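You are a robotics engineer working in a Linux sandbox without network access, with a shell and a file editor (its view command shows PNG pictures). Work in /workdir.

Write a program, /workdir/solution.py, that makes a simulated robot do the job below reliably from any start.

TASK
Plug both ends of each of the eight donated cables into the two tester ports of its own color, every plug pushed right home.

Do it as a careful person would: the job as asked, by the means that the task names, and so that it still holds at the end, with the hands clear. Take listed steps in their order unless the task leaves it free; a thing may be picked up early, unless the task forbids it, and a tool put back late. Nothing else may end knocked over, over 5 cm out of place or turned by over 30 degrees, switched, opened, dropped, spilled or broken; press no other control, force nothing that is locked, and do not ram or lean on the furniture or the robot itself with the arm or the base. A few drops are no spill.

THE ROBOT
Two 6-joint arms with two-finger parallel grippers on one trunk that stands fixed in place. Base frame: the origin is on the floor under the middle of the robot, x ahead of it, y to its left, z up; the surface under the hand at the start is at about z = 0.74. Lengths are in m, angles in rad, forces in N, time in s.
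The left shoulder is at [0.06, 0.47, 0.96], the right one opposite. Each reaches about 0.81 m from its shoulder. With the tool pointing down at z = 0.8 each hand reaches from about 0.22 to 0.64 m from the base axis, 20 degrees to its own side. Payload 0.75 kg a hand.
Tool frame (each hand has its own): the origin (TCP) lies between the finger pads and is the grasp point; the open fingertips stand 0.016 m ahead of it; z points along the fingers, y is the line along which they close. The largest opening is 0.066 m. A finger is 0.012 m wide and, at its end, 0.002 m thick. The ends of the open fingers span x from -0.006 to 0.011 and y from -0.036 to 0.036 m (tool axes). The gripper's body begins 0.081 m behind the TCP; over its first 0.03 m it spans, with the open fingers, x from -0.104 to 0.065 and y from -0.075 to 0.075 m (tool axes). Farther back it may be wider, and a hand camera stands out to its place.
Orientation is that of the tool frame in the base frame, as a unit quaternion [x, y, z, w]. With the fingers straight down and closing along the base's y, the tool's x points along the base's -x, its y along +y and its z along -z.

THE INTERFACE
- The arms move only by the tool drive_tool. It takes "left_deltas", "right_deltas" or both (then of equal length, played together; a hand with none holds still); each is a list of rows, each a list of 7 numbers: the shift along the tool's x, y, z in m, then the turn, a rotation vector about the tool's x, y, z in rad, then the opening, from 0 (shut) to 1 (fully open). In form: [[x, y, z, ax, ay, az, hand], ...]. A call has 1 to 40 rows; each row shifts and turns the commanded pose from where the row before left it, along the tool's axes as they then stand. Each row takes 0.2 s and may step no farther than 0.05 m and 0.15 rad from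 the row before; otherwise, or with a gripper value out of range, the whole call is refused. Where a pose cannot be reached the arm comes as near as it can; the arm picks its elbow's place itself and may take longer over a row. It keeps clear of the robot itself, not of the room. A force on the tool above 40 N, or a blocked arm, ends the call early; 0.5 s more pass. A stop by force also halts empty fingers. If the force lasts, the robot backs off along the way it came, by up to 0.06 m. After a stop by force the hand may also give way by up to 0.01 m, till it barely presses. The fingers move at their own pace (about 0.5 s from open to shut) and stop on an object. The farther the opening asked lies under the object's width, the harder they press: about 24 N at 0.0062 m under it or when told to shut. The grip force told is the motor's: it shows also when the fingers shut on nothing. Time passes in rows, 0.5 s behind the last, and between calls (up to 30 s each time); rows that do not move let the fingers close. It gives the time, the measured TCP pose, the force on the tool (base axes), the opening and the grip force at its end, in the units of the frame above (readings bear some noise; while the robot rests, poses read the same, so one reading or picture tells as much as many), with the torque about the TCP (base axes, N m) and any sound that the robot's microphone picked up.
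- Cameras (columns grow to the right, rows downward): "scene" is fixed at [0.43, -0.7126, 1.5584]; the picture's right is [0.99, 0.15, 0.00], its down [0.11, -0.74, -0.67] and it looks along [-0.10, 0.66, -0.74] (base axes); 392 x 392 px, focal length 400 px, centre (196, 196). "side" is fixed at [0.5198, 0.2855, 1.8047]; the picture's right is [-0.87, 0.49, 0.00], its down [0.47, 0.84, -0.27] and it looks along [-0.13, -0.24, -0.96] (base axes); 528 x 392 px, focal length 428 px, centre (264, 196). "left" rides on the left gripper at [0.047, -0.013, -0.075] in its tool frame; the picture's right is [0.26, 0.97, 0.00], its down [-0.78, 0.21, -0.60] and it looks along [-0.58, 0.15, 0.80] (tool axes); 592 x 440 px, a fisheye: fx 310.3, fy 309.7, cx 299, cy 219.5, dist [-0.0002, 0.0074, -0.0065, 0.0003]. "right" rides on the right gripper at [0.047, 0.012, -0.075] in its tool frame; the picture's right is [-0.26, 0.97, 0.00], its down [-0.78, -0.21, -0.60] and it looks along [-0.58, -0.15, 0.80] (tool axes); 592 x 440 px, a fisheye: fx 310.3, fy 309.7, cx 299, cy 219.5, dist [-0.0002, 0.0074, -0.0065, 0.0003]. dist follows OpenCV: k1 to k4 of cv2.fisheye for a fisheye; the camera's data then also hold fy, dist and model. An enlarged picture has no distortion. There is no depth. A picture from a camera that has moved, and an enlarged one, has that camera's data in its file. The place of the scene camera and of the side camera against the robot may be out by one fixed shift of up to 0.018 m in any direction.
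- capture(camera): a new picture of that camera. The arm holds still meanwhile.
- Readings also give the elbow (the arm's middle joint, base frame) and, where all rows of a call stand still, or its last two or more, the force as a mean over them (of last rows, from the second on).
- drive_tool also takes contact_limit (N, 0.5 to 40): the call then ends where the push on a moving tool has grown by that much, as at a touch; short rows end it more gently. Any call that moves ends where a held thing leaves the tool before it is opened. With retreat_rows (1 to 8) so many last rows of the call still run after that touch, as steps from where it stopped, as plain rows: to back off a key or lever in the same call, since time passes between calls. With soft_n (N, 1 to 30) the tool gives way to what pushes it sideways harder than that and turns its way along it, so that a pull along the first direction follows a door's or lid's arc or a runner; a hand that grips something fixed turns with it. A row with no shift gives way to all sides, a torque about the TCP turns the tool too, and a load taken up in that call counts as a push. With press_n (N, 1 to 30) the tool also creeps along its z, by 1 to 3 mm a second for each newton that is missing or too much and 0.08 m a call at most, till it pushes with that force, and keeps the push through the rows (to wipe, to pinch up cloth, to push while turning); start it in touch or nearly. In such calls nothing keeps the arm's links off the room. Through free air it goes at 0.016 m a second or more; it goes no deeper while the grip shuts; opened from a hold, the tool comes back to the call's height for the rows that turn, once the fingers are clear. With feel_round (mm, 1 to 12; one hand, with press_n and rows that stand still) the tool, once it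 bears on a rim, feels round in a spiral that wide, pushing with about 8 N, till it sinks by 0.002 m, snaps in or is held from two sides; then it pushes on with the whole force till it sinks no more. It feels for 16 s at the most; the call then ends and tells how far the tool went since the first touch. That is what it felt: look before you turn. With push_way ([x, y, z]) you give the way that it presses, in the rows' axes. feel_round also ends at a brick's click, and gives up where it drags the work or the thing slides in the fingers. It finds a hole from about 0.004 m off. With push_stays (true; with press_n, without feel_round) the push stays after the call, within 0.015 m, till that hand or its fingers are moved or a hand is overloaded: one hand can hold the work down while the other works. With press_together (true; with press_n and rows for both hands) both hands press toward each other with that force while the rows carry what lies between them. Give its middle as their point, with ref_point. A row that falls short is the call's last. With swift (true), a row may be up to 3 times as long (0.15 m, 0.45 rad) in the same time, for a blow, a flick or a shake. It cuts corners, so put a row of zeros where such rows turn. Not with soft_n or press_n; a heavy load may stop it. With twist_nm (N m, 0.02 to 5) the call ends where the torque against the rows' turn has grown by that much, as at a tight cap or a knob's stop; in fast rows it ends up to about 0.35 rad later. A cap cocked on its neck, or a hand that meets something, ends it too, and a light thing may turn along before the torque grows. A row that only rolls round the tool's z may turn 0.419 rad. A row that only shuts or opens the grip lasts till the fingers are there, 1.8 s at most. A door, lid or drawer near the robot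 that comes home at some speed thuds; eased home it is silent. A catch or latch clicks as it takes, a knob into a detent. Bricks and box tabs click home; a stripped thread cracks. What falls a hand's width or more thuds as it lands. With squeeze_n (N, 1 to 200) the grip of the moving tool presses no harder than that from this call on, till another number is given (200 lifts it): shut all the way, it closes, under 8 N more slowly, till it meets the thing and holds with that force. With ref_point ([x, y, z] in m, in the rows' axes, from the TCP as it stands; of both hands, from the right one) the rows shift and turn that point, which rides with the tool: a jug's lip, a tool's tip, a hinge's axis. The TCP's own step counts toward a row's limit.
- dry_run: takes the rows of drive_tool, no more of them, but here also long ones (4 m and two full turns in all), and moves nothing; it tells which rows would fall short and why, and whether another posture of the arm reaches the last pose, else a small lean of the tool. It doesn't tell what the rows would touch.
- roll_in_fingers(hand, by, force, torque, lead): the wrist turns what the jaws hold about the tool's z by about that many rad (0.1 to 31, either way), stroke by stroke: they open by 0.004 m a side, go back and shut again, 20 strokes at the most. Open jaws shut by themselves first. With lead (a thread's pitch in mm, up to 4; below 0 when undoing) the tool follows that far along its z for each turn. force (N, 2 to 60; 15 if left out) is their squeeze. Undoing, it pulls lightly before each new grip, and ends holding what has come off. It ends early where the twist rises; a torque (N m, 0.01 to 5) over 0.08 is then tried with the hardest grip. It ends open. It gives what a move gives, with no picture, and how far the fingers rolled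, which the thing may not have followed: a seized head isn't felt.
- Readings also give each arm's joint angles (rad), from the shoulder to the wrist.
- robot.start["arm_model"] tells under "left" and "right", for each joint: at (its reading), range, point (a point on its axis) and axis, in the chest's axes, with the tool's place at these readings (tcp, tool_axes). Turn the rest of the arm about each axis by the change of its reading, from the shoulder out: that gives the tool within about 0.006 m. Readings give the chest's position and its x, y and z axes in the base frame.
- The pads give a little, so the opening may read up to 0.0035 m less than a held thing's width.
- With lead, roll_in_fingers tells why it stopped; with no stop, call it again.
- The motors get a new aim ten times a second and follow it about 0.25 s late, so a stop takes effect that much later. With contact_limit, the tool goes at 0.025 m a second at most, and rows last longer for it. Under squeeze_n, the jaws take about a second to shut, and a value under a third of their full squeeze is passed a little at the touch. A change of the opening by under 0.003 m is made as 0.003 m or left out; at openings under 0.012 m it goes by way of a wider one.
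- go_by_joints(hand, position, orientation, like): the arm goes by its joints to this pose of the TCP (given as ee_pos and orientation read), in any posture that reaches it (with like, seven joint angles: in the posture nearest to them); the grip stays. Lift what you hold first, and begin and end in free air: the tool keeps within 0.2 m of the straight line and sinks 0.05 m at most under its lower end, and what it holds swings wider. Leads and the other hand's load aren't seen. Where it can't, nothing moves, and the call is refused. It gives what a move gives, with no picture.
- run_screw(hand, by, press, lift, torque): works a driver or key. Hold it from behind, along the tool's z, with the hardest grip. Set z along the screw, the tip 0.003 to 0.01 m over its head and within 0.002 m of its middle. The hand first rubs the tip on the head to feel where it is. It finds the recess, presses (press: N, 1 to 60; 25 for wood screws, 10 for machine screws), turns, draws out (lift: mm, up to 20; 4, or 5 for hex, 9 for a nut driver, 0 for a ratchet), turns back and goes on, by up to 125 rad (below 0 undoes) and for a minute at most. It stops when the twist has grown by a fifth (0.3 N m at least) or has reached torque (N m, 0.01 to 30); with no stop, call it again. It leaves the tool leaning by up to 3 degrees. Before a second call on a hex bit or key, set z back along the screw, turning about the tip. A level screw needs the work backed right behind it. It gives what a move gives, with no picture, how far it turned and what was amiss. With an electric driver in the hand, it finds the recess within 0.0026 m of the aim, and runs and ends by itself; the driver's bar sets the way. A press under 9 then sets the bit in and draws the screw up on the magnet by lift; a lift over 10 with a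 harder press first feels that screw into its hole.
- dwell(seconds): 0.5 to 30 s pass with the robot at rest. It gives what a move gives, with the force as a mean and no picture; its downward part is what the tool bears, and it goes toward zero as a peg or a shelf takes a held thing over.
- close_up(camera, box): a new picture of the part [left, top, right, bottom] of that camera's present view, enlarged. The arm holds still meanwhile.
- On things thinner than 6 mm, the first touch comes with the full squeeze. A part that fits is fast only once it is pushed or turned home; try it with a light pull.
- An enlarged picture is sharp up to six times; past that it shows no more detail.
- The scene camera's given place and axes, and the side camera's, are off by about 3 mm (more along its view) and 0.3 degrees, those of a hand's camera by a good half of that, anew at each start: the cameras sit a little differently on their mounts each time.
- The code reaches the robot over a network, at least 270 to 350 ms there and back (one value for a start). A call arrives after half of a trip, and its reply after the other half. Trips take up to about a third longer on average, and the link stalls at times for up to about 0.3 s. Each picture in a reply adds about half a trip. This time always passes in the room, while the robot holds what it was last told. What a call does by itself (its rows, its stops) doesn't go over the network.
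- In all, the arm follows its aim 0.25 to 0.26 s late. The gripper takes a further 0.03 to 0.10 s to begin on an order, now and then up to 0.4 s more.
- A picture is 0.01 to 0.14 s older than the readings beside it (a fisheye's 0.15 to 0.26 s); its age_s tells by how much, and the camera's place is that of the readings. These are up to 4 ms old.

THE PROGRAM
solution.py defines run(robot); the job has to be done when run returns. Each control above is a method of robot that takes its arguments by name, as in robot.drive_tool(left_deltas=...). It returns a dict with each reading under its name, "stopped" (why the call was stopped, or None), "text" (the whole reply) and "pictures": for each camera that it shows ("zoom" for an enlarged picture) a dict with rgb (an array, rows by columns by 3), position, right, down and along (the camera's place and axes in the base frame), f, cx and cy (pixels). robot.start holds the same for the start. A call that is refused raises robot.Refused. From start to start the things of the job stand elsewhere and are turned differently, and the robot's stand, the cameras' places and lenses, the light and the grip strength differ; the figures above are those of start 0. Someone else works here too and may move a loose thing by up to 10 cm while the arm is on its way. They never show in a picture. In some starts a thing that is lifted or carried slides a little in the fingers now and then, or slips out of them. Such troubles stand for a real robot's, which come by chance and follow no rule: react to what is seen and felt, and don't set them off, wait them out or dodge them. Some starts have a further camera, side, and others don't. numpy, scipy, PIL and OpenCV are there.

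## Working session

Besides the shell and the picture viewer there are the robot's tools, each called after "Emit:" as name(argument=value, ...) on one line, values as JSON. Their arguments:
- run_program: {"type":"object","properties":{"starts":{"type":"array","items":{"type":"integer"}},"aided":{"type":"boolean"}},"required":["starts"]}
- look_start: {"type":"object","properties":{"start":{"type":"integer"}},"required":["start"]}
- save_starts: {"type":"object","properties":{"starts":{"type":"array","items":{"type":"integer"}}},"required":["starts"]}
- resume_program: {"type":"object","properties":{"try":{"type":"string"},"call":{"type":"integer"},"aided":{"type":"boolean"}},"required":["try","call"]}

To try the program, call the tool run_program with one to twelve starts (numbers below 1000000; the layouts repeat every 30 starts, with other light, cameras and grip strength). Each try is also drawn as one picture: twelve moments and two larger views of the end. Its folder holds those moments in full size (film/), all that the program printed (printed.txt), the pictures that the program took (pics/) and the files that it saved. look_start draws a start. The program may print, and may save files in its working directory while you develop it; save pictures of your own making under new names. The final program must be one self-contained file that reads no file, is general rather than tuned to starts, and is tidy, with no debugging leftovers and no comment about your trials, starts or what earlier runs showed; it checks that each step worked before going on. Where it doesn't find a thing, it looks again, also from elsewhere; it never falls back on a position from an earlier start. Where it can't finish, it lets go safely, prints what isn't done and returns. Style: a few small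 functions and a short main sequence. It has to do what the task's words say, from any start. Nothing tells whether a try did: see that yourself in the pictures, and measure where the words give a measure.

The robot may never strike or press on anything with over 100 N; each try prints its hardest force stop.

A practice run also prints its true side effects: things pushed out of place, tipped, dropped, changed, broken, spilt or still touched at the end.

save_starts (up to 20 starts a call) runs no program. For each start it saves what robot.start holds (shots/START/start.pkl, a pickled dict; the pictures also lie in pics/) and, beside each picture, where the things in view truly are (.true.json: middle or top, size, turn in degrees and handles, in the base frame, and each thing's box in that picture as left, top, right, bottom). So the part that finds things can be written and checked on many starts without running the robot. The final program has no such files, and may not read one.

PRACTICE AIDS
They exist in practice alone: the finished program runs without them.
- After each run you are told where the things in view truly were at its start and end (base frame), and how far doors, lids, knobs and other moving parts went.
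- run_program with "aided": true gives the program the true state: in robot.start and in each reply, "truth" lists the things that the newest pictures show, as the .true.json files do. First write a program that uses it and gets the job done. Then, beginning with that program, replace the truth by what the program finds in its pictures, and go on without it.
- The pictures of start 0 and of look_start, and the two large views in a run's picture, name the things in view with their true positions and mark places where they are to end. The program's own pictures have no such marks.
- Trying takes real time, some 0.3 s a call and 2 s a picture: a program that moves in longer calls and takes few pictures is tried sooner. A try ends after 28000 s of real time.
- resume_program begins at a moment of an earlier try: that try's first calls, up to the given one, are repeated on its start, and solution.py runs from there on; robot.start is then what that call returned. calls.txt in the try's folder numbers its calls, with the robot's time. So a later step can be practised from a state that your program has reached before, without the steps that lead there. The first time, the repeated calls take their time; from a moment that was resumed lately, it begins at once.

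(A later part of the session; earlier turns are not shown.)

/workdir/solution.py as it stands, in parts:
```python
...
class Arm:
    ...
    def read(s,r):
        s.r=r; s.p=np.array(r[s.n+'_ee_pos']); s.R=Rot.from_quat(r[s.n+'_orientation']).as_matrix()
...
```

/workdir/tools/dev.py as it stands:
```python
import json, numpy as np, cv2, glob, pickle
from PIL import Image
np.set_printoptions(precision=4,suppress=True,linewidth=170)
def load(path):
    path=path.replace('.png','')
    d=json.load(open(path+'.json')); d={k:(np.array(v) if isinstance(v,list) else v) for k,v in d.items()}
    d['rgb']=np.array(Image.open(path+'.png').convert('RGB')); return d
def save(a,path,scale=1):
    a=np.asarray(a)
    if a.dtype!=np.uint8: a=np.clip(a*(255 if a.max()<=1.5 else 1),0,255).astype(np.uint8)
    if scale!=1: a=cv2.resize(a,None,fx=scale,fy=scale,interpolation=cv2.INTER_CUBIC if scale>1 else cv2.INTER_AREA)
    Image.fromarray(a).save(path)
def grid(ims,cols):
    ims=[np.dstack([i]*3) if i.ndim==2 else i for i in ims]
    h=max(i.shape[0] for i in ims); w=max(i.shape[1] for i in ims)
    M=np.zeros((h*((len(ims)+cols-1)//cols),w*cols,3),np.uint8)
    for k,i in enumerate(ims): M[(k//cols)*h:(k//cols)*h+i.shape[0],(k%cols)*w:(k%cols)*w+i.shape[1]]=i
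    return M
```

View /workdir/v/a.png

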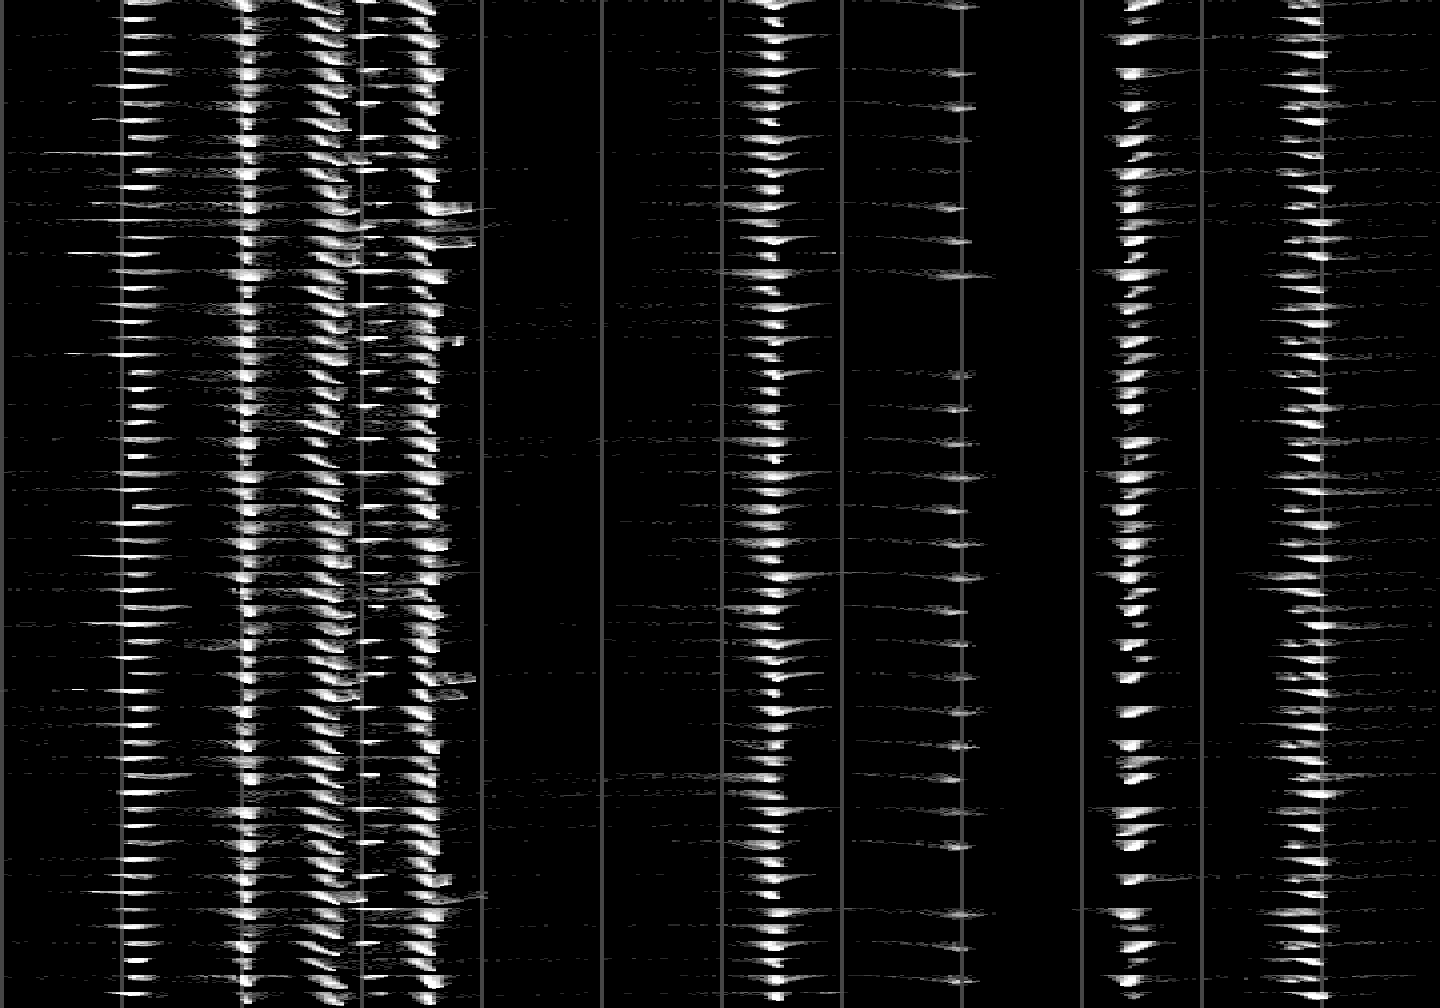

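View /workdir/v/b.png

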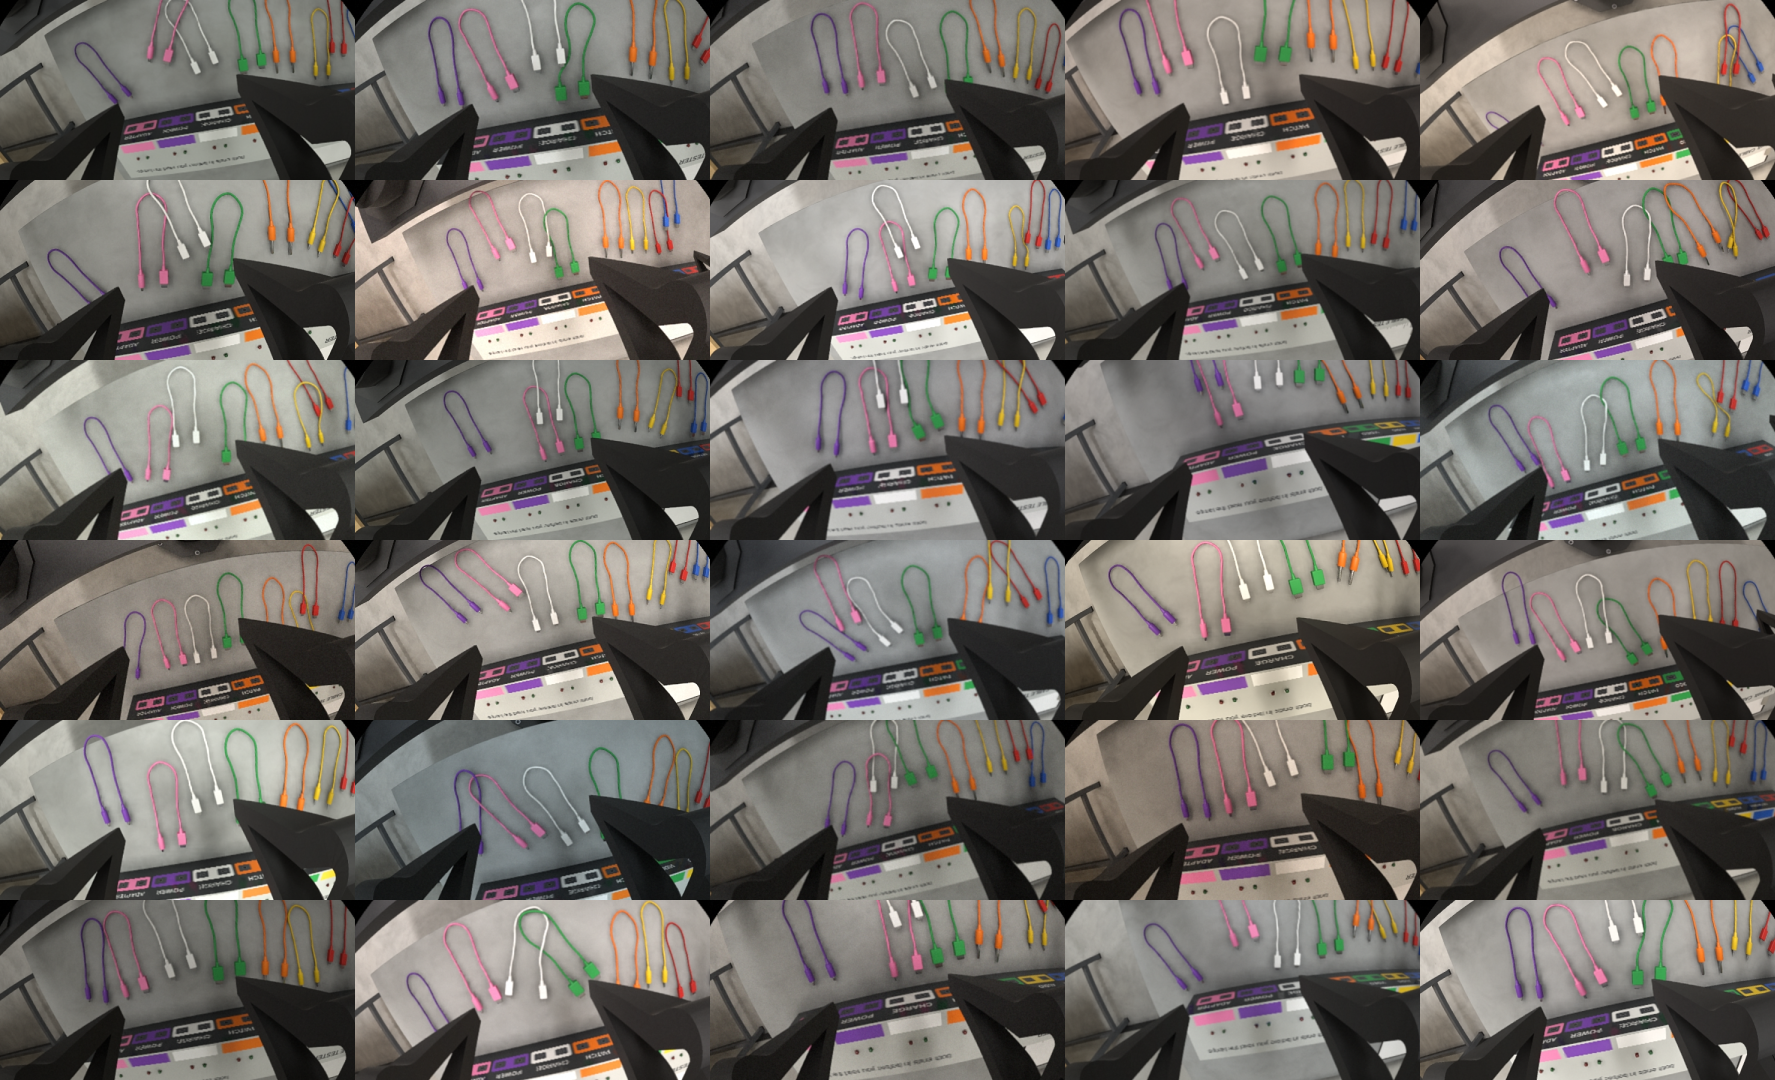

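```bash
mkdir -p /workdir/src; cd /workdir; cat > src/a_base.py <<'E'
"""Plug both ends of eight cables into the tester ports of their own colour.

All work is done in the tester's frame: origin on the table under the middle of the port face,
x into the tester, y to the left, z up. Each hand camera finds its own pose from the printed face,
which corrects the arm's readings.
"""
from collections import namedtuple

import cv2
import numpy as np
from scipy import ndimage
from scipy.optimize import least_squares
from scipy.spatial.transform import Rotation

COLOURS = ("red", "blue", "yellow", "green", "orange", "white", "purple", "pink")
HUES = (1, 222, 46, 133, 21, None, 267, 333)
WHITE, DARK, GREY = 5, 8, 9

TABLE_Z = 0.74
FACE_HALF_LENGTH, FACE_HEIGHT = 0.378, 0.1076
PANEL_PITCH, PORT_OFFSET, PORT_Z = 0.09, 0.0225, 0.0503
PANEL_HALF, BEZEL_HALF = (0.0421, 0.01826), (0.0127, 0.0096)


# ---------------------------------------------------------------- geometry

def pose(position=(0, 0, 0), rotation=np.eye(3)):
    out = np.eye(4)
    out[:3, :3], out[:3, 3] = rotation, position
    return out


def turn(axis, angle):
    return Rotation.from_euler(axis, angle).as_matrix()


def twist(six):
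    return pose(six[:3], Rotation.from_rotvec(six[3:6]).as_matrix())


def untwist(matrix):
    return np.r_[matrix[:3, 3], Rotation.from_matrix(matrix[:3, :3]).as_rotvec()]


def inverse(matrix):
    return pose(-matrix[:3, 3] @ matrix[:3, :3], matrix[:3, :3].T)


def carry(matrix, points):
    return np.asarray(points) @ matrix[:3, :3].T + matrix[:3, 3]


def unit(vectors):
    return vectors / np.maximum(np.linalg.norm(vectors, axis=-1, keepdims=True), 1e-12)


def panel_y(colour):
    return (3.5 - colour) * PANEL_PITCH


def robust_fit(residuals, sigmas, scale, rounds=6):
    """Gauss-Newton from zero with a Cauchy loss and a Gaussian prior; gives the step and its covariance."""
    sigmas = np.asarray(sigmas, float)
    x = np.zeros(len(sigmas))
    for _ in range(rounds):
        r = residuals(x)
        jac = np.array([(residuals(x + 1e-6 * e) - r) / 1e-6 for e in np.eye(len(x))]).T
        weight = 1 / (scale ** 2 + r ** 2)
        normal = jac.T @ (jac * weight[:, None]) + np.diag(sigmas ** -2)
        x = x - np.linalg.solve(normal, jac.T @ (weight * r) + x / sigmas ** 2)
    return x, np.linalg.inv(normal)


# ---------------------------------------------------------------- pictures

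class View:
    """A colour-balanced picture with its lens and its pose."""

    def __init__(self, picture, gains=None):
        axes = np.array([picture["right"], picture["down"], picture["along"]], float).T
        self.read = pose(picture["position"], Rotation.from_matrix(axes).as_matrix())
        self.pose = self.read
        self.focal = np.array([picture["f"], picture.get("fy", picture["f"])], float)
        self.centre = np.array([picture["cx"], picture["cy"]]) - 0.5
        self.dist = np.array(picture["dist"]) if picture.get("model") == "fisheye" else None
        raw = np.asarray(picture["rgb"], np.float32) / 255
        self.gains = grey_gains(raw) if gains is None else gains
        self.rgb = np.minimum(raw * self.gains, np.float32(self.gains.min()))
        self.size = np.array(raw.shape[1::-1])

    def bend(self, angle):
        return 1 + sum(k * angle ** (2 * i + 2) for i, k in enumerate(self.dist))

    def project(self, points, at=None):
        at = self.pose if at is None else at
        d = (np.asarray(points) - at[:3, 3]) @ at[:3, :3]
        if self.dist is None:
            return d[..., :2] / np.maximum(d[..., 2:], 1e-4) * self.focal + self.centre
        radius = np.maximum(np.hypot(d[..., 0], d[..., 1]), 1e-9)
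        angle = np.minimum(np.arctan2(radius, d[..., 2]), 1.5)
        return d[..., :2] * (angle * self.bend(angle) / radius)[..., None] * self.focal + self.centre

    def inside(self, pixels, margin=2):
        return np.all((pixels >= margin) & (pixels <= self.size - 1 - margin), axis=-1)

    def sample(self, pixels, image=None, how=cv2.INTER_LINEAR):
        pixels = np.asarray(pixels, np.float32)
        return cv2.remap(self.rgb if image is None else image, pixels[..., 0], pixels[..., 1], how)


def grey_gains(rgb):
    top, low = rgb.max(2), rgb.min(2)
    grey = rgb[(low > 0.7 * top) & (top > 0.3) & (top < 0.93)]
    if len(grey) < 500:
        return np.ones(3, np.float32)
    tint = np.median(grey / grey.mean(1, keepdims=True), axis=0)
    return (1 / tint).astype(np.float32)


def classify(rgb):
    """Gives each pixel a cable colour, DARK or GREY. White is left to the caller: it depends on the surroundings."""
    hue, saturation, value = np.moveaxis(cv2.cvtColor(np.ascontiguousarray(rgb), cv2.COLOR_RGB2HSV), -1, 0)
    labels = np.where(value < 0.3, DARK, GREY).astype(np.uint8)
    vivid = saturation * value > 0.09
    for colour, (below, above, least) in {0: (12, 9, 0.45), 1: (20, 17, 0.35), 2: (11, 18, 0.42), 3: (25, 22, 0.3),
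                                          4: (10, 12, 0.52), 6: (20, 22, 0.3), 7: (25, 14, 0.17)}.items():
        off = (hue - HUES[colour] + 180) % 360 - 180
        labels[vivid & (off > -below) & (off < above) & (saturation > least)] = colour
    return labels


def find_steps(signal, width):
    """Strength and sub-sample place of each falling step along the rows of signal."""
    kernel = np.r_[np.ones(width), 0, -np.ones(width)] / width
    drop = ndimage.correlate1d(signal, kernel, axis=1, mode="nearest")
    before, after = np.roll(drop, 1, 1), np.roll(drop, -1, 1)
    peak = (drop >= before) & (drop > after)
    peak[:, :width + 1] = peak[:, -width - 1:] = False
    shift = 0.5 * (before - after) / np.minimum(before + after - 2 * drop, -1e-6)
    return np.where(peak, drop, 0), np.arange(signal.shape[1]) + np.clip(shift, -0.5, 0.5)
E
cat > src/b_tester.py <<'E'


# ---------------------------------------------------------------- the tester

def face_edges():
    """Points on the face's printed edges, their bright-to-dark directions and the colour of the bright side."""
    rows = []

    def rectangle(y, half, sign, colour, corner):
        for side in (-1, 1):
            rows.extend((y + t, PORT_Z + side * half[1], 0, side * sign, colour)
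                        for t in np.arange(corner - half[0], half[0] - corner + 1e-4, 0.0035))
            rows.extend((y + side * half[0], PORT_Z + t, side * sign, 0, colour)
                        for t in np.arange(corner - half[1], half[1] - corner + 1e-4, 0.0025))

    for colour in range(8):
        rectangle(panel_y(colour), PANEL_HALF, 1, colour, 0.0057)
        for side in (-1, 1):
            rectangle(panel_y(colour) + side * PORT_OFFSET, BEZEL_HALF, -1, colour, 0.0039)
    for y in np.arange(-0.37, 0.371, 0.005):
        rows += [(y, 0, 0, 1, GREY), (y, FACE_HEIGHT, 0, -1, GREY)]
    rows = np.array(rows)
    flat = np.zeros((len(rows), 1))
    colours = np.where(rows[:, 4] == WHITE, GREY, rows[:, 4]).astype(int)
    return np.hstack([flat, rows[:, :2]]), np.hstack([flat, rows[:, 2:4]]), colours


FACE_POINTS, FACE_NORMALS, FACE_COLOURS = face_edges()


def match_face(view, reach):
    """Looks up to reach pixels either side of each model edge for the real one."""
    pixels = view.project(FACE_POINTS)
    along = view.project(FACE_POINTS + 1e-4 * np.cross(FACE_NORMALS, (1, 0, 0))) - pixels
    across = view.project(FACE_POINTS + 1e-4 * FACE_NORMALS) - pixels
    normals = unit(along[:, ::-1] * (1, -1))
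    scale = np.sum(normals * across, axis=1) * 10
    normals *= np.sign(scale)[:, None]
    index = np.flatnonzero(view.inside(pixels, 4) & (abs(scale) > 0.3))
    if not len(index):
        return index, np.zeros((0, 2)), np.zeros((0, 2))
    offsets = np.arange(-reach - 4, reach + 4.1, 0.5)
    profile = view.sample(pixels[index, None] + normals[index, None] * offsets[:, None])
    value = profile.max(2)
    strength, place = find_steps(value, 3)
    bright, dark = np.roll(value, 5, 1), np.roll(value, -5, 1)
    labels = np.roll(classify(profile), 5, 1)
    strength *= (labels == FACE_COLOURS[index, None]) & (bright > 1.4 * dark) & (dark > 0.02)
    strength *= abs(offsets) <= reach
    best = np.argmax(np.minimum(strength, 0.1) * (1 - 0.3 * abs(offsets) / reach) + 0.02 * strength, axis=1)
    rows = np.arange(len(index))
    found = strength[rows, best] > 0.03
    index, shift = index[found], offsets[0] + 0.5 * place[rows, best][found]
    return index, pixels[index] + normals[index] * shift[:, None], normals[index]


def track_face(view, reaches, slack=(0.004, 0.02)):
    """Moves the view's pose onto the tester's face; gives the number of coloured edge points that agree."""
    start, agree = view.pose, 0
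    sigmas = np.repeat(slack, 3)
    for reach in reaches:
        index, pixels, normals = match_face(view, reach)
        if len(index) < 12:
            view.pose = start
            return 0
        now = view.pose

        def residuals(x):
            return np.sum((view.project(FACE_POINTS[index], now @ twist(x)) - pixels) * normals, axis=1)

        step, view.spread = robust_fit(residuals, sigmas, max(0.25 * reach, 0.6))
        view.pose = now @ twist(step)
        agree = np.sum((abs(residuals(step)) < 0.8) & (FACE_COLOURS[index] != GREY))
    return agree


def search_tester(view):
    """Candidate poses of the tester in the base frame, best first, from the colours of its panels and top strips."""
    points, colours = [], []
    for colour in (c for c in range(8) if c != WHITE):
        y = panel_y(colour)
        points += [(0, y + dy, PORT_Z + dz) for dy, dz in ((0, 0), (-0.03, 0.014), (0.03, -0.014))]
        points += [(0.016, y + dy, FACE_HEIGHT) for dy in (-0.03, 0, 0.03)]
        colours += [colour] * 6
    labels = classify(view.rgb)
    maps = np.array([cv2.GaussianBlur((labels == c).astype(np.float32), (0, 0), 2.5) for c in range(8)])
    maps = np.minimum(maps, 0.5)
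    shifts = np.stack(np.meshgrid(np.arange(0.36, 0.76, 0.007), np.arange(-0.3, 0.3, 0.01),
                                  TABLE_Z + np.array([-0.02, 0, 0.02])), -1).reshape(-1, 3)
    found = []
    for yaw in np.radians(np.arange(-24, 25, 3)):
        pixels = view.project((np.array(points) @ turn("z", yaw).T)[None] + shifts[:, None])
        column, row = np.moveaxis(np.clip(np.rint(pixels), 0, view.size - 1).astype(int), -1, 0)
        score = (maps[colours, row, column] * view.inside(pixels)).sum(1)
        found.append((score.max(), pose(shifts[score.argmax()], turn("z", yaw))))
    return [where for _, where in sorted(found, key=lambda item: -item[0])[:4]]


def locate_tester(view):
    """Sets the view's pose with no prior knowledge; gives the number of edge points that agree."""
    results = []
    for where in search_tester(view):
        view.pose = inverse(where) @ view.read
        results.append((track_face(view, (8, 6, 4, 3, 2, 2), (0.02, 0.05)), view.pose))
    agree, view.pose = max(results, key=lambda item: item[0])
    return agree
E
cat > tools/build.sh <<'E'
#!/bin/bash
cd /workdir; cat src/[a-y]_*.py > core.py
E
chmod +x tools/build.sh; tools/build.sh
cat > /tmp/b.py <<'E'
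import sys,time; sys.path[:0]=['/workdir/tools','/workdir']
from dev import *; from core import *
ims=[]; res={}
for s in range(30):
  for side in ('left','right'):
    v=View(load(f'/workdir/shots/{s}/pics/000_{side}')); t=time.time()
    n=locate_tester(v); W=v.read@inverse(v.pose); x=untwist(W); res[s,side]=W
    print(s,side,n,np.round(x[:3],3),np.round(np.degrees(x[3:]),1),'%.1fs'%(time.time()-t),end=' | ' if side=='left' else '\n')
    im=(v.rgb*255).clip(0,255).astype(np.uint8)
    for p in v.project(FACE_POINTS):
        if v.inside(p): im[int(round(p[1])),int(round(p[0]))]=(0,255,255)
    ims.append(im[100:330,100:592])
save(grid(ims[:20],4),'/workdir/v/a.png')
E
python3 /tmp/b.py
```

```text
0 left 386 [ 0.483 -0.009  0.73 ] [0.4 2.2 1.5] 1.0s | 0 right 275 [ 0.481 -0.011  0.746] [ 2.2  1.8 -0.3] 0.9s
1 left 449 [0.509 0.036 0.745] [ 3.5 -2.5 -4. ] 0.9s | 1 right 210 [0.495 0.039 0.753] [ 1.9 -1.1 -0.6] 0.9s
2 left 375 [0.535 0.023 0.739] [-2.   1.7  0.8] 0.9s | 2 right 262 [0.536 0.023 0.735] [ 1.5  2.7 -2. ] 0.9s
3 left 395 [ 0.506 -0.02   0.74 ] [ 1.6 -2.3 -1.9] 0.9s | 3 right 203 [ 0.475 -0.044  0.725] [-0.6  5.1 -2.3] 0.9s
4 left 380 [ 0.538 -0.024  0.735] [ 0.2  0.8 -1.6] 0.9s | 4 right 362 [ 0.531 -0.013  0.736] [-1.2  0.8  4. ] 0.9s
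5 left 376 [ 0.55  -0.028  0.751] [-0.6 -2.2  0.1] 0.9s | 5 right 226 [ 0.557 -0.034  0.741] [-2.4 -2.2 -0.1] 0.9s
6 left 329 [ 0.489 -0.078  0.74 ] [-0.4  0.4 -1.3] 0.9s | 6 right 293 [ 0.499 -0.084  0.739] [-1.6 -0.5  0.2] 0.9s
7 left 362 [ 0.531 -0.007  0.728] [-1.3  4.5  4.2] 1.0s | 7 right 320 [ 0.529 -0.024  0.734] [0.6 2.4 0.1] 0.9s
8 left 334 [ 0.516 -0.055  0.736] [ 4.1 -4.1 -0.3] 1.0s | 8 right 259 [ 0.502 -0.065  0.75 ] [ 1.4 -1.4 -1.3] 0.9s
9 left 484 [0.547 0.036 0.742] [-0.1 -0.2  2. ] 1.0s | 9 right 274 [0.536 0.041 0.737] [-1.2 -0.9  5.5] 0.9s
10 left 390 [ 0.541 -0.131  0.748] [-1.5 -0.5 -0.2] 0.9s | 10 right 310 [ 0.552 -0.11   0.746] [-0.6 -2.2  3.5] 1.0s
11 left 383 [ 0.479 -0.035  0.738] [-1.1  1.  -1.8] 0.9s | 11 right 319 [ 0.499 -0.007  0.748] [ 0.9 -1.2  1.3] 0.9s
12 left 356 [ 0.498 -0.022  0.738] [ 1.4 -1.4 -2.1] 1.0s | 12 right 195 [ 0.483 -0.019  0.739] [ 2.3  2.3 -3.5] 0.9s
13 left 358 [ 0.485 -0.091  0.747] [-3.1  0.8  0.7] 0.9s | 13 right 187 [ 0.496 -0.086  0.733] [-2.   0.4 -1.4] 0.8s
14 left 313 [ 0.499 -0.054  0.735] [1.8 0.2 1.6] 0.9s | 14 right 328 [ 0.513 -0.076  0.746] [-2.8 -3.1  2.5] 0.9s
15 left 338 [0.547 0.023 0.745] [-0.1 -1.  -0.7] 0.9s | 15 right 324 [0.548 0.029 0.741] [-1.1 -0.8  1.5] 1.0s
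16 left 345 [ 0.507 -0.021  0.745] [ 1.5 -2.7 -0.7] 0.9s | 16 right 327 [ 0.495 -0.018  0.743] [-0.3 -0.4  1.6] 0.9s
17 left 316 [ 0.492 -0.007  0.735] [0.1 1.9 2.8] 0.9s | 17 right 287 [ 0.488 -0.006  0.746] [ 2.  -0.1  0.4] 1.0s
18 left 351 [ 0.515 -0.013  0.745] [ 2.6 -3.7 -0.3] 1.0s | 18 right 282 [ 0.5   -0.029  0.74 ] [-0.8 -0.4 -1. ] 0.9s
19 left 405 [0.544 0.039 0.735] [0.8 0.8 1.8] 1.0s | 19 right 361 [0.546 0.032 0.75 ] [-0.3 -1.1  0.9] 0.9s
20 left 456 [0.534 0.018 0.735] [-2.3  1.4  1.7] 1.0s | 20 right 270 [0.558 0.023 0.747] [ 0.3 -1.8 -1.9] 0.9s
21 left 381 [0.539 0.034 0.73 ] [0.2 1.9 0.5] 0.9s | 21 right 277 [0.563 0.036 0.755] [-0.9 -4.9  1.1] 0.9s
22 left 307 [ 0.494 -0.062  0.733] [ 1.4  0.3 -1. ] 0.9s | 22 right 302 [ 0.499 -0.075  0.741] [-1.4 -0.9  2.2] 0.9s
23 left 377 [ 0.49  -0.041  0.744] [-1.7 -0.3 -1.9] 0.9s | 23 right 188 [ 0.518 -0.021  0.753] [ 0.7 -3.  -4.1] 0.9s
24 left 403 [ 0.52  -0.064  0.75 ] [ 2.  -4.4  0.3] 1.0s | 24 right 300 [ 0.494 -0.087  0.736] [-1.   1.1 -1.5] 0.9s
25 left 335 [ 0.489 -0.04   0.747] [-1.5 -1.  -2.2] 0.9s | 25 right 228 [ 0.497 -0.008  0.751] [ 1.8 -1.3  0.1] 0.9s
26 left 447 [0.533 0.035 0.73 ] [ 3.   0.6 -4. ] 1.0s | 26 right 262 [0.553 0.023 0.74 ] [-2.3 -1.8  1.8] 0.9s
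27 left 395 [ 0.493 -0.058  0.737] [0.  0.9 2.9] 1.0s | 27 right 250 [ 0.501 -0.082  0.736] [-1.6 -0.1 -2. ] 0.8s
28 left 360 [ 0.489 -0.065  0.734] [ 1.5  0.8 -2.7] 1.0s | 28 right 161 [ 0.514 -0.087  0.739] [-1.  -0.7 -4. ] 0.9s
29 left 373 [ 0.483 -0.022  0.733] [ 1.6  1.1 -4.3] 1.0s | 29 right 279 [ 0.502 -0.025  0.738] [-0.7 -0.9 -0.2] 0.9s
```

View /workdir/v/a.png

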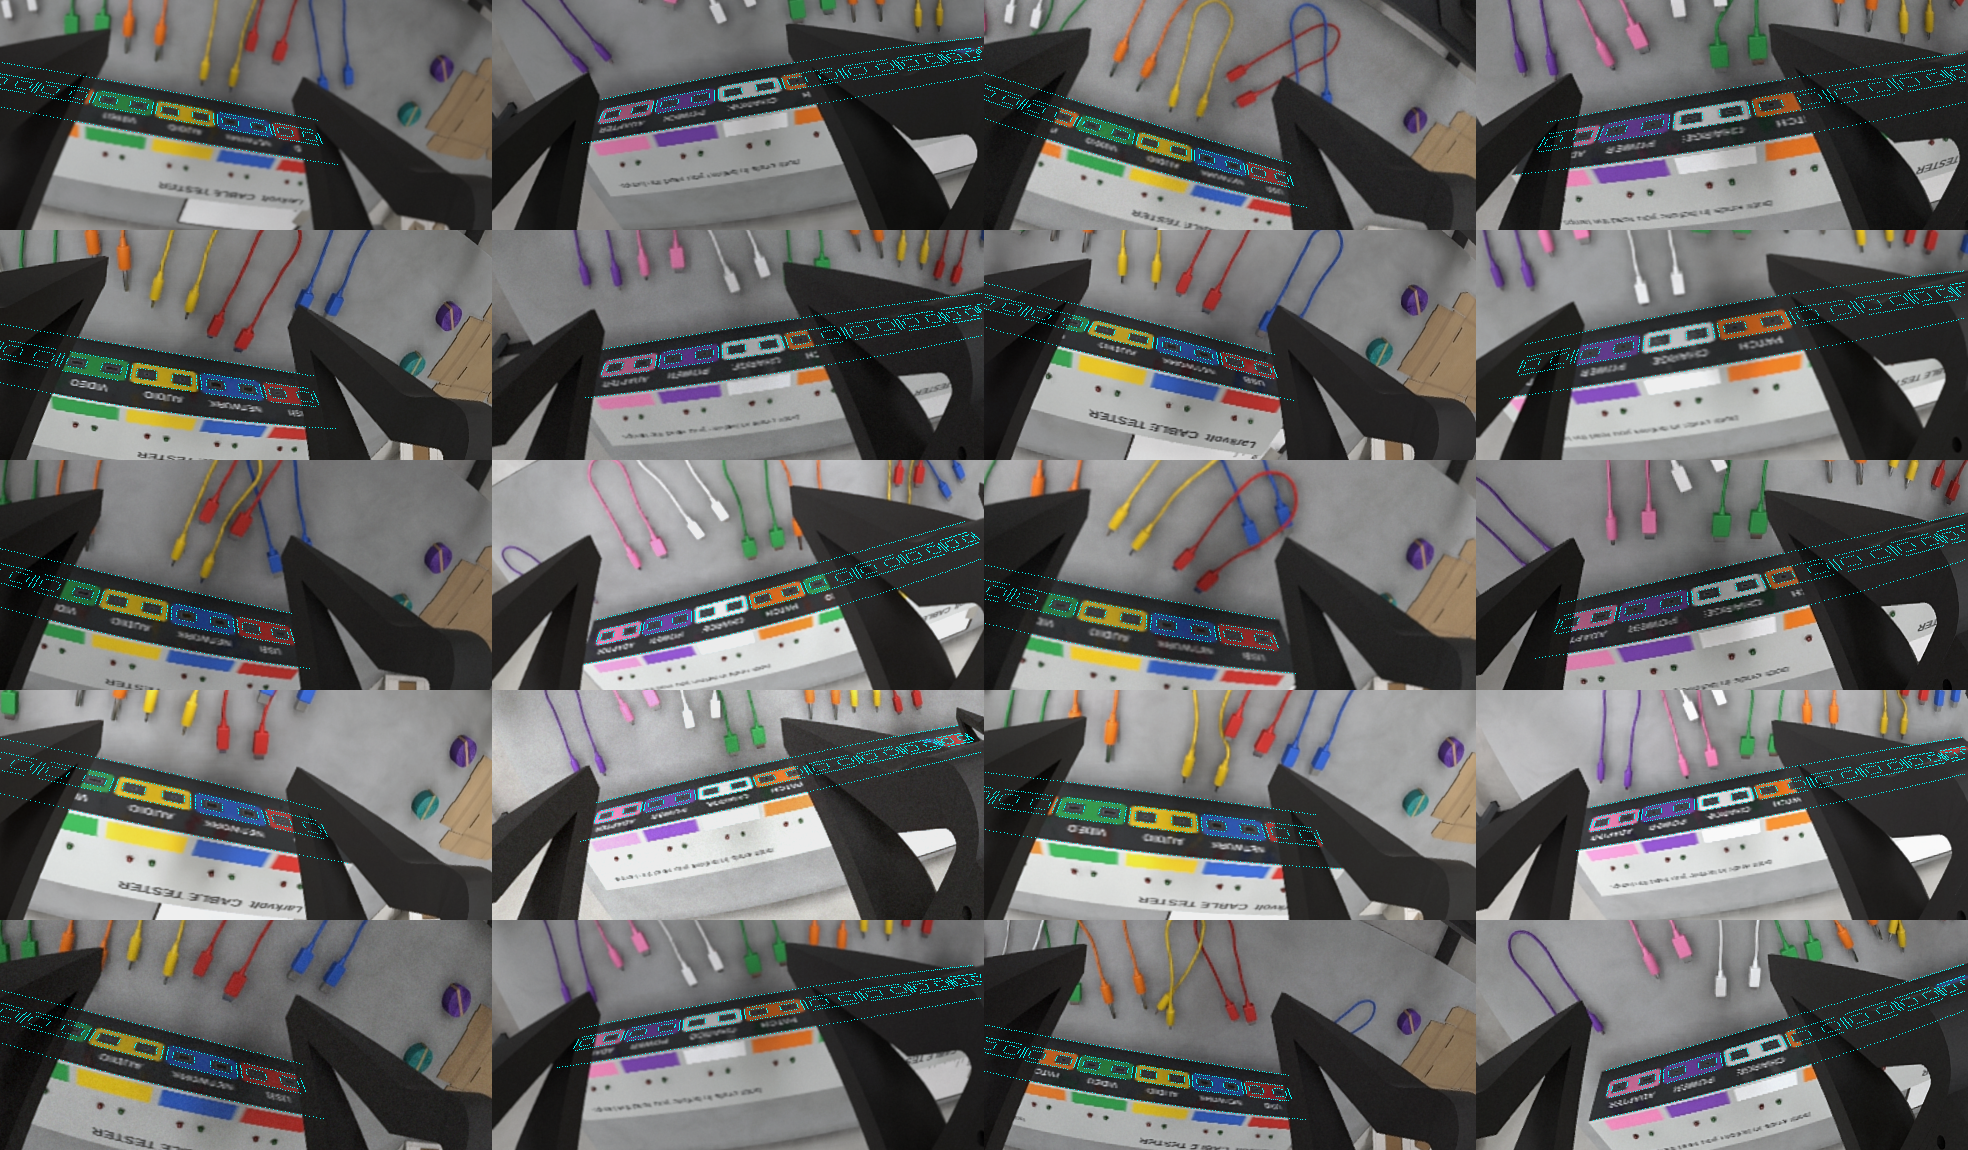

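```bash
cd /workdir; cat > src/d_hand.py <<'E'


# ---------------------------------------------------------------- the arms

FULL_OPENING = 0.066
FINGERS_DOWN = np.diag([-1.0, 1.0, -1.0])


def tool_pose(position, yaw=0.0, tilt=0.0):
    """The fingers point down, leaning forward by tilt, with the camera behind them."""
    return pose(position, turn("z", yaw) @ turn("y", -tilt) @ FINGERS_DOWN)


class Hand:
    """One arm and its camera; poses are in the tester's frame."""

    def __init__(self, robot, side):
        self.robot, self.side = robot, side
        self.fix, self.gains, self.opening = None, None, FULL_OPENING
        self.take(robot.start)

    def take(self, reply):
        self.reply = reply
        self.read = pose(reply[self.side + "_ee_pos"], Rotation.from_quat(reply[self.side + "_orientation"]).as_matrix())
        self.width, self.force = reply[self.side + "_width"], np.array(reply[self.side + "_force"])
        return reply

    @property
    def pose(self):
        return self.fix @ self.read

    def drive(self, steps, **options):
        rows = [[float(v) for v in (*step, self.opening / FULL_OPENING)] for step in steps]
        for first in range(0, len(rows), 40):
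            self.take(self.robot.drive_tool(**{self.side + "_deltas": rows[first:first + 40]}, **options))
            if self.reply["stopped"]:
                break
        return self.reply["stopped"]

    def move(self, *targets, stride=0.025, rest=1, **options):
        now, steps = self.pose, []
        for target in targets:
            shift, spin = target[:3, 3] - now[:3, 3], untwist(inverse(now) @ target)[3:]
            count = int(max(np.linalg.norm(shift) / stride, np.linalg.norm(spin) / 0.1)) + 1
            for i in range(count):
                axes = now[:3, :3] @ Rotation.from_rotvec(spin * i / count).as_matrix()
                steps.append(np.r_[shift @ axes, spin] / count)
            now = target
        return self.drive(steps + [np.zeros(6)] * rest, **options)

    def grip(self, opening, rest=2, **options):
        self.opening = opening
        return self.drive([np.zeros(6)] * rest, **options)

    def look(self, box=None):
        if box is None:
            view = View(self.robot.capture(camera=self.side)["pictures"][self.side])
            self.gains = view.gains
        else:
            view = View(self.robot.close_up(camera=self.side, box=[int(v) for v in box])["pictures"]["zoom"], self.gains)
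        view.pose = self.fix @ view.read
        return view
E
tools/build.sh
cat > tools/exp.py <<'E'
import sys; sys.path[:0]=['/workdir']
from core import *
import pickle
np.set_printoptions(precision=2,suppress=True,linewidth=170)
def mm(T):
    x=untwist(T); return np.r_[x[:3]*1000,np.degrees(x[3:])]
def setup(robot):
    H={}
    for side in ('left','right'):
        h=Hand(robot,side); v=View(robot.start['pictures'][side]); n=locate_tester(v); h.fix=v.pose@inverse(v.read); h.gains=v.gains; H[side]=h
    return H['left'],H['right']
def see(h,tag='',reaches=(12,6,3,2)):
    v=h.look(); old=h.pose; n=track_face(v,reaches)
    if n>30: h.fix=v.pose@inverse(v.read)
    print('see',tag,n,'jump',mm(inverse(old)@h.pose),'sd',np.sqrt(np.diag(v.spread))*np.repeat([1000,57.3],3) if n else None); return v
def go(h,T,n=1,**k):
    for i in range(n):
        s=h.move(T,**k); print('go',s,'err',np.r_[(h.pose[:3,3]-T[:3,3])*1000,mm(inverse(T)@h.pose)[3:]],'F',h.force,'w',h.width,h.reply[h.side+'_grasp_force'])
E
cat > solution.py <<'E'
import sys; sys.path[:0]=['/workdir/tools']
from exp import *
def run(robot):
    L,R=setup(robot); rad=np.radians
    go(R,tool_pose([-0.2,-0.35,0.25]))
    T=tool_pose([-0.03,0.1575,0.055],0,rad(20))
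    go(L,tool_pose([-0.05,0.1575,0.1],0,rad(20))); see(L)
    go(L,T); see(L)
    for o in (0.04,0.02,0.012,0):
        L.grip(o); print(o,L.width); see(L); L.look([240,100,380,240])
    L.grip(0.03)
    R0=L.pose[:3,:3]
    for ax in (2,1,0):
        for d in [1]*4+[-1]*8+[1]*4:
            a=L.pose; s=np.zeros(3); s[ax]=d*0.001
            L.drive([np.r_[s@R0,0,0,0]]); b=L.pose
            print(ax,d,(b[:3,3]-a[:3,3])*1000,'tot',(b[:3,3]-T[:3,3])*1000,mm(inverse(T)@b)[3:],L.force)
        see(L)
    P=np.array([-0.051,0.152,0])
    go(L,tool_pose(P+[-0.003,0,0.045],rad(5),rad(20)),2); see(L); L.look([200,20,400,220])
    go(L,tool_pose(P+[-0.003,0,0.020],rad(5),rad(20)),2,stride=0.01); see(L); L.look([230,70,380,220])
    L.grip(0); print(L.reply['text']); see(L); L.look([230,70,380,220])
    go(L,tool_pose(P+[-0.003,0,0.062],0,rad(20)),2,stride=0.01); see(L); L.look([230,70,380,220])
    go(R,tool_pose([-0.1,0.0,0.1],rad(70),rad(35))); v=R.look(); R.look([200,100,400,300])
    robot.capture(camera='side');robot.capture(camera='scene')
E
```

```text
(no output)
```

Emit:
run_program(starts=[0])

```text
start 0: the program ran to its end; ended at 95 s after 89 calls; force stops 0; side effects: yellow cable b is still touched; picture: runs/005_start0/film.png
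truly, at the start (base frame, m): red cable middle [0.286, 0.201, 0.743]; red plug middle [0.386, 0.23, 0.745], turned -86.0 degrees; red plug middle [0.382, 0.185, 0.745], turned -86.0 degrees; blue cable middle [0.327, 0.289, 0.743]; blue plug middle [0.396, 0.358, 0.747], turned -58.0 degrees; blue plug middle [0.425, 0.323, 0.747], turned -58.0 degrees; yellow cable middle [0.35, 0.147, 0.743]; yellow plug middle [0.447, 0.177, 0.746], turned -85.0 degrees; yellow plug middle [0.445, 0.132, 0.746], turned -85.0 degrees; green cable middle [0.306, -0.05, 0.743]; green plug middle [0.4, -0.025, 0.746], turned -88.0 degrees; green plug middle [0.408, -0.069, 0.746], turned -88.0 degrees; orange cable middle [0.302, 0.032, 0.743]; orange plug middle [0.41, 0.058, 0.747], turned -87.0 degrees; orange plug middle [0.406, 0.013, 0.747], turned -87.0 degrees; white cable middle [0.296, -0.175, 0.743]
truly, at the end (base frame, m): red cable middle [0.286, 0.201, 0.743]; red plug middle [0.386, 0.23, 0.745], turned -86.0 degrees; red plug middle [0.382, 0.185, 0.745], turned -86.0 degrees; blue cable middle [0.327, 0.289, 0.743]; blue plug middle [0.396, 0.358, 0.747], turned -58.0 degrees; blue plug middle [0.425, 0.323, 0.747], turned -58.0 degrees; yellow cable middle [0.352, 0.149, 0.759]; yellow plug middle [0.447, 0.18, 0.746], turned -86.0 degrees; yellow plug middle [0.448, 0.136, 0.791], turned -89.0 degrees; green cable middle [0.306, -0.05, 0.743]; green plug middle [0.4, -0.025, 0.746], turned -88.0 degrees; green plug middle [0.408, -0.069, 0.746], turned -88.0 degrees; orange cable middle [0.302, 0.032, 0.743]; orange plug middle [0.41, 0.058, 0.747], turned -87.0 degrees; orange plug middle [0.406, 0.013, 0.747], turned -87.0 degrees; white cable middle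 [0.296, -0.175, 0.743]
 -0.21  2.86] [ 4.4 -5.2 -0.6]
0 -1 [-1.3   0.99 -1.34] tot [-10.04   4.23 -15.96] [-3.14 -0.11  2.76] [ 5.8 -5.3 -0.8]
0 -1 [-0.73  0.75 -0.92] tot [-10.77   4.98 -16.88] [-3.24  0.    2.89] [ 5.5 -5.9 -2.3]
0 -1 [-0.31 -0.28 -0.21] tot [-11.07   4.7  -17.09] [-3.14 -0.11  2.76] [ 5.8 -5.8 -0.5]
0 1 [-0.19  0.11 -0.11] tot [-11.27   4.81 -17.2 ] [-3.14 -0.11  2.76] [ 5.7 -4.4 -1.3]
0 1 [-0.2  -0.09 -0.11] tot [-11.47   4.72 -17.31] [-3.14 -0.11  2.76] [ 4.  -2.6 -0.9]
0 1 [-0.1   0.01 -0.  ] tot [-11.57   4.73 -17.31] [-3.14 -0.11  2.76] [-0.1  0.5 -0.7]
0 1 [-0.  -0.   0.1] tot [-11.57   4.73 -17.21] [-3.14 -0.11  2.76] [-4.5  3.9  0.5]
see  93 jump [ 0.72 -0.23 -0.35  0.04 -0.38 -0.05] sd [0.21 0.43 0.15 0.19 0.1  0.03]
go None err [ 0.38  0.72 -7.07 -0.7   0.32  0.12] F [ 4.1 -3.3 -4.8] w 0.03 0.1
go None err [ 0.99 -2.2   1.14  0.09  0.15 -0.12] F [ 7.4 -6.3 -4.5] w 0.03 0.0
see  123 jump [-1.66 -0.41 -0.07 -0.07  0.32 -0.04] sd [0.27 0.39 0.13 0.15 0.12 0.03]
go None err [ 4.86 -2.88 14.44  1.4  -0.83 -0.15] F [ 2.6 -1.5  2.6] w 0.03 0.1
go None err [ 1.06  2.39 -0.66  0.   -0.34  0.08] F [0.4 0.7 2.6] w 0.03 0.1
see  126 jump [ 1.46 -0.86  0.08  0.17 -0.35  0.09] sd [0.38 0.88 0.22 0.37 0.19 0.06]
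time_s: 83.2
left_ee_pos: [0.442, 0.1441, 0.7585]
left_orientation: [-0.071, 0.985, 0.011, 0.16]
left_force: [-1.0, 1.2, 4.1]
left_mean force: [-0.05, 1.33, 3.48]
left_torque: [-0.06, -0.04, -0.07]
left_width: 0.0113
left_grasp_force: 23.7
left_joint angles: [0.808, 0.707, 0.0, 1.599, -0.414, 0.686, 1.253]
left_elbow: [0.2261, 0.2961, 1.1492]
right_ee_pos: [0.2838, -0.368, 0.987]
right_orientation: [0.004, 1.0, 0.025, -0.016]
right_force: [1.2, 1.0, 1.1]
right_mean force: [0.54, 0.5, -0.17]
right_torque: [0.01, -0.01, -0.03]
right_width: 0.0659
right_grasp_force: 0.0
right_joint angles: [0.38, -0.335, 0.0, 2.162, 0.059, 1.325, 0.374]
right_elbow: [0.0211, -0.486, 1.2631]
left joints allow a turn about the tool's z of: [4.189, -1.745]
chest position: [-0.0001, -0.0, 0.9601]
chest axes: [[1.0, 0.0, 0.0], [0.0, 1.0, 0.0], [0.0, 0.0, 1.0]]
see  102 jump [ 0.06  0.12  0.38  0.09 -0.3   0.09] sd [0.34 0.54 0.27 0.24 0.15 0.05]
go None err [ -7.58   2.66 -15.43  -1.08   1.56   0.27] F [ 1.1 -2.3 -5.7] w 0.0113 24.0
go None err [-1.47  0.98 -2.34 -0.15  0.33  0.01] F [-1.5  0.  -5.4] w 0.0113 23.8
see  106 jump [-2.11  1.27 -0.47 -0.23  0.69 -0.22] sd [0.18 0.32 0.13 0.12 0.06 0.03]
go None err [ 0.91 -7.44  0.53  0.06  0.75  0.32] F [-5.  -5.7  2.4] w 0.0659 0.2
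```

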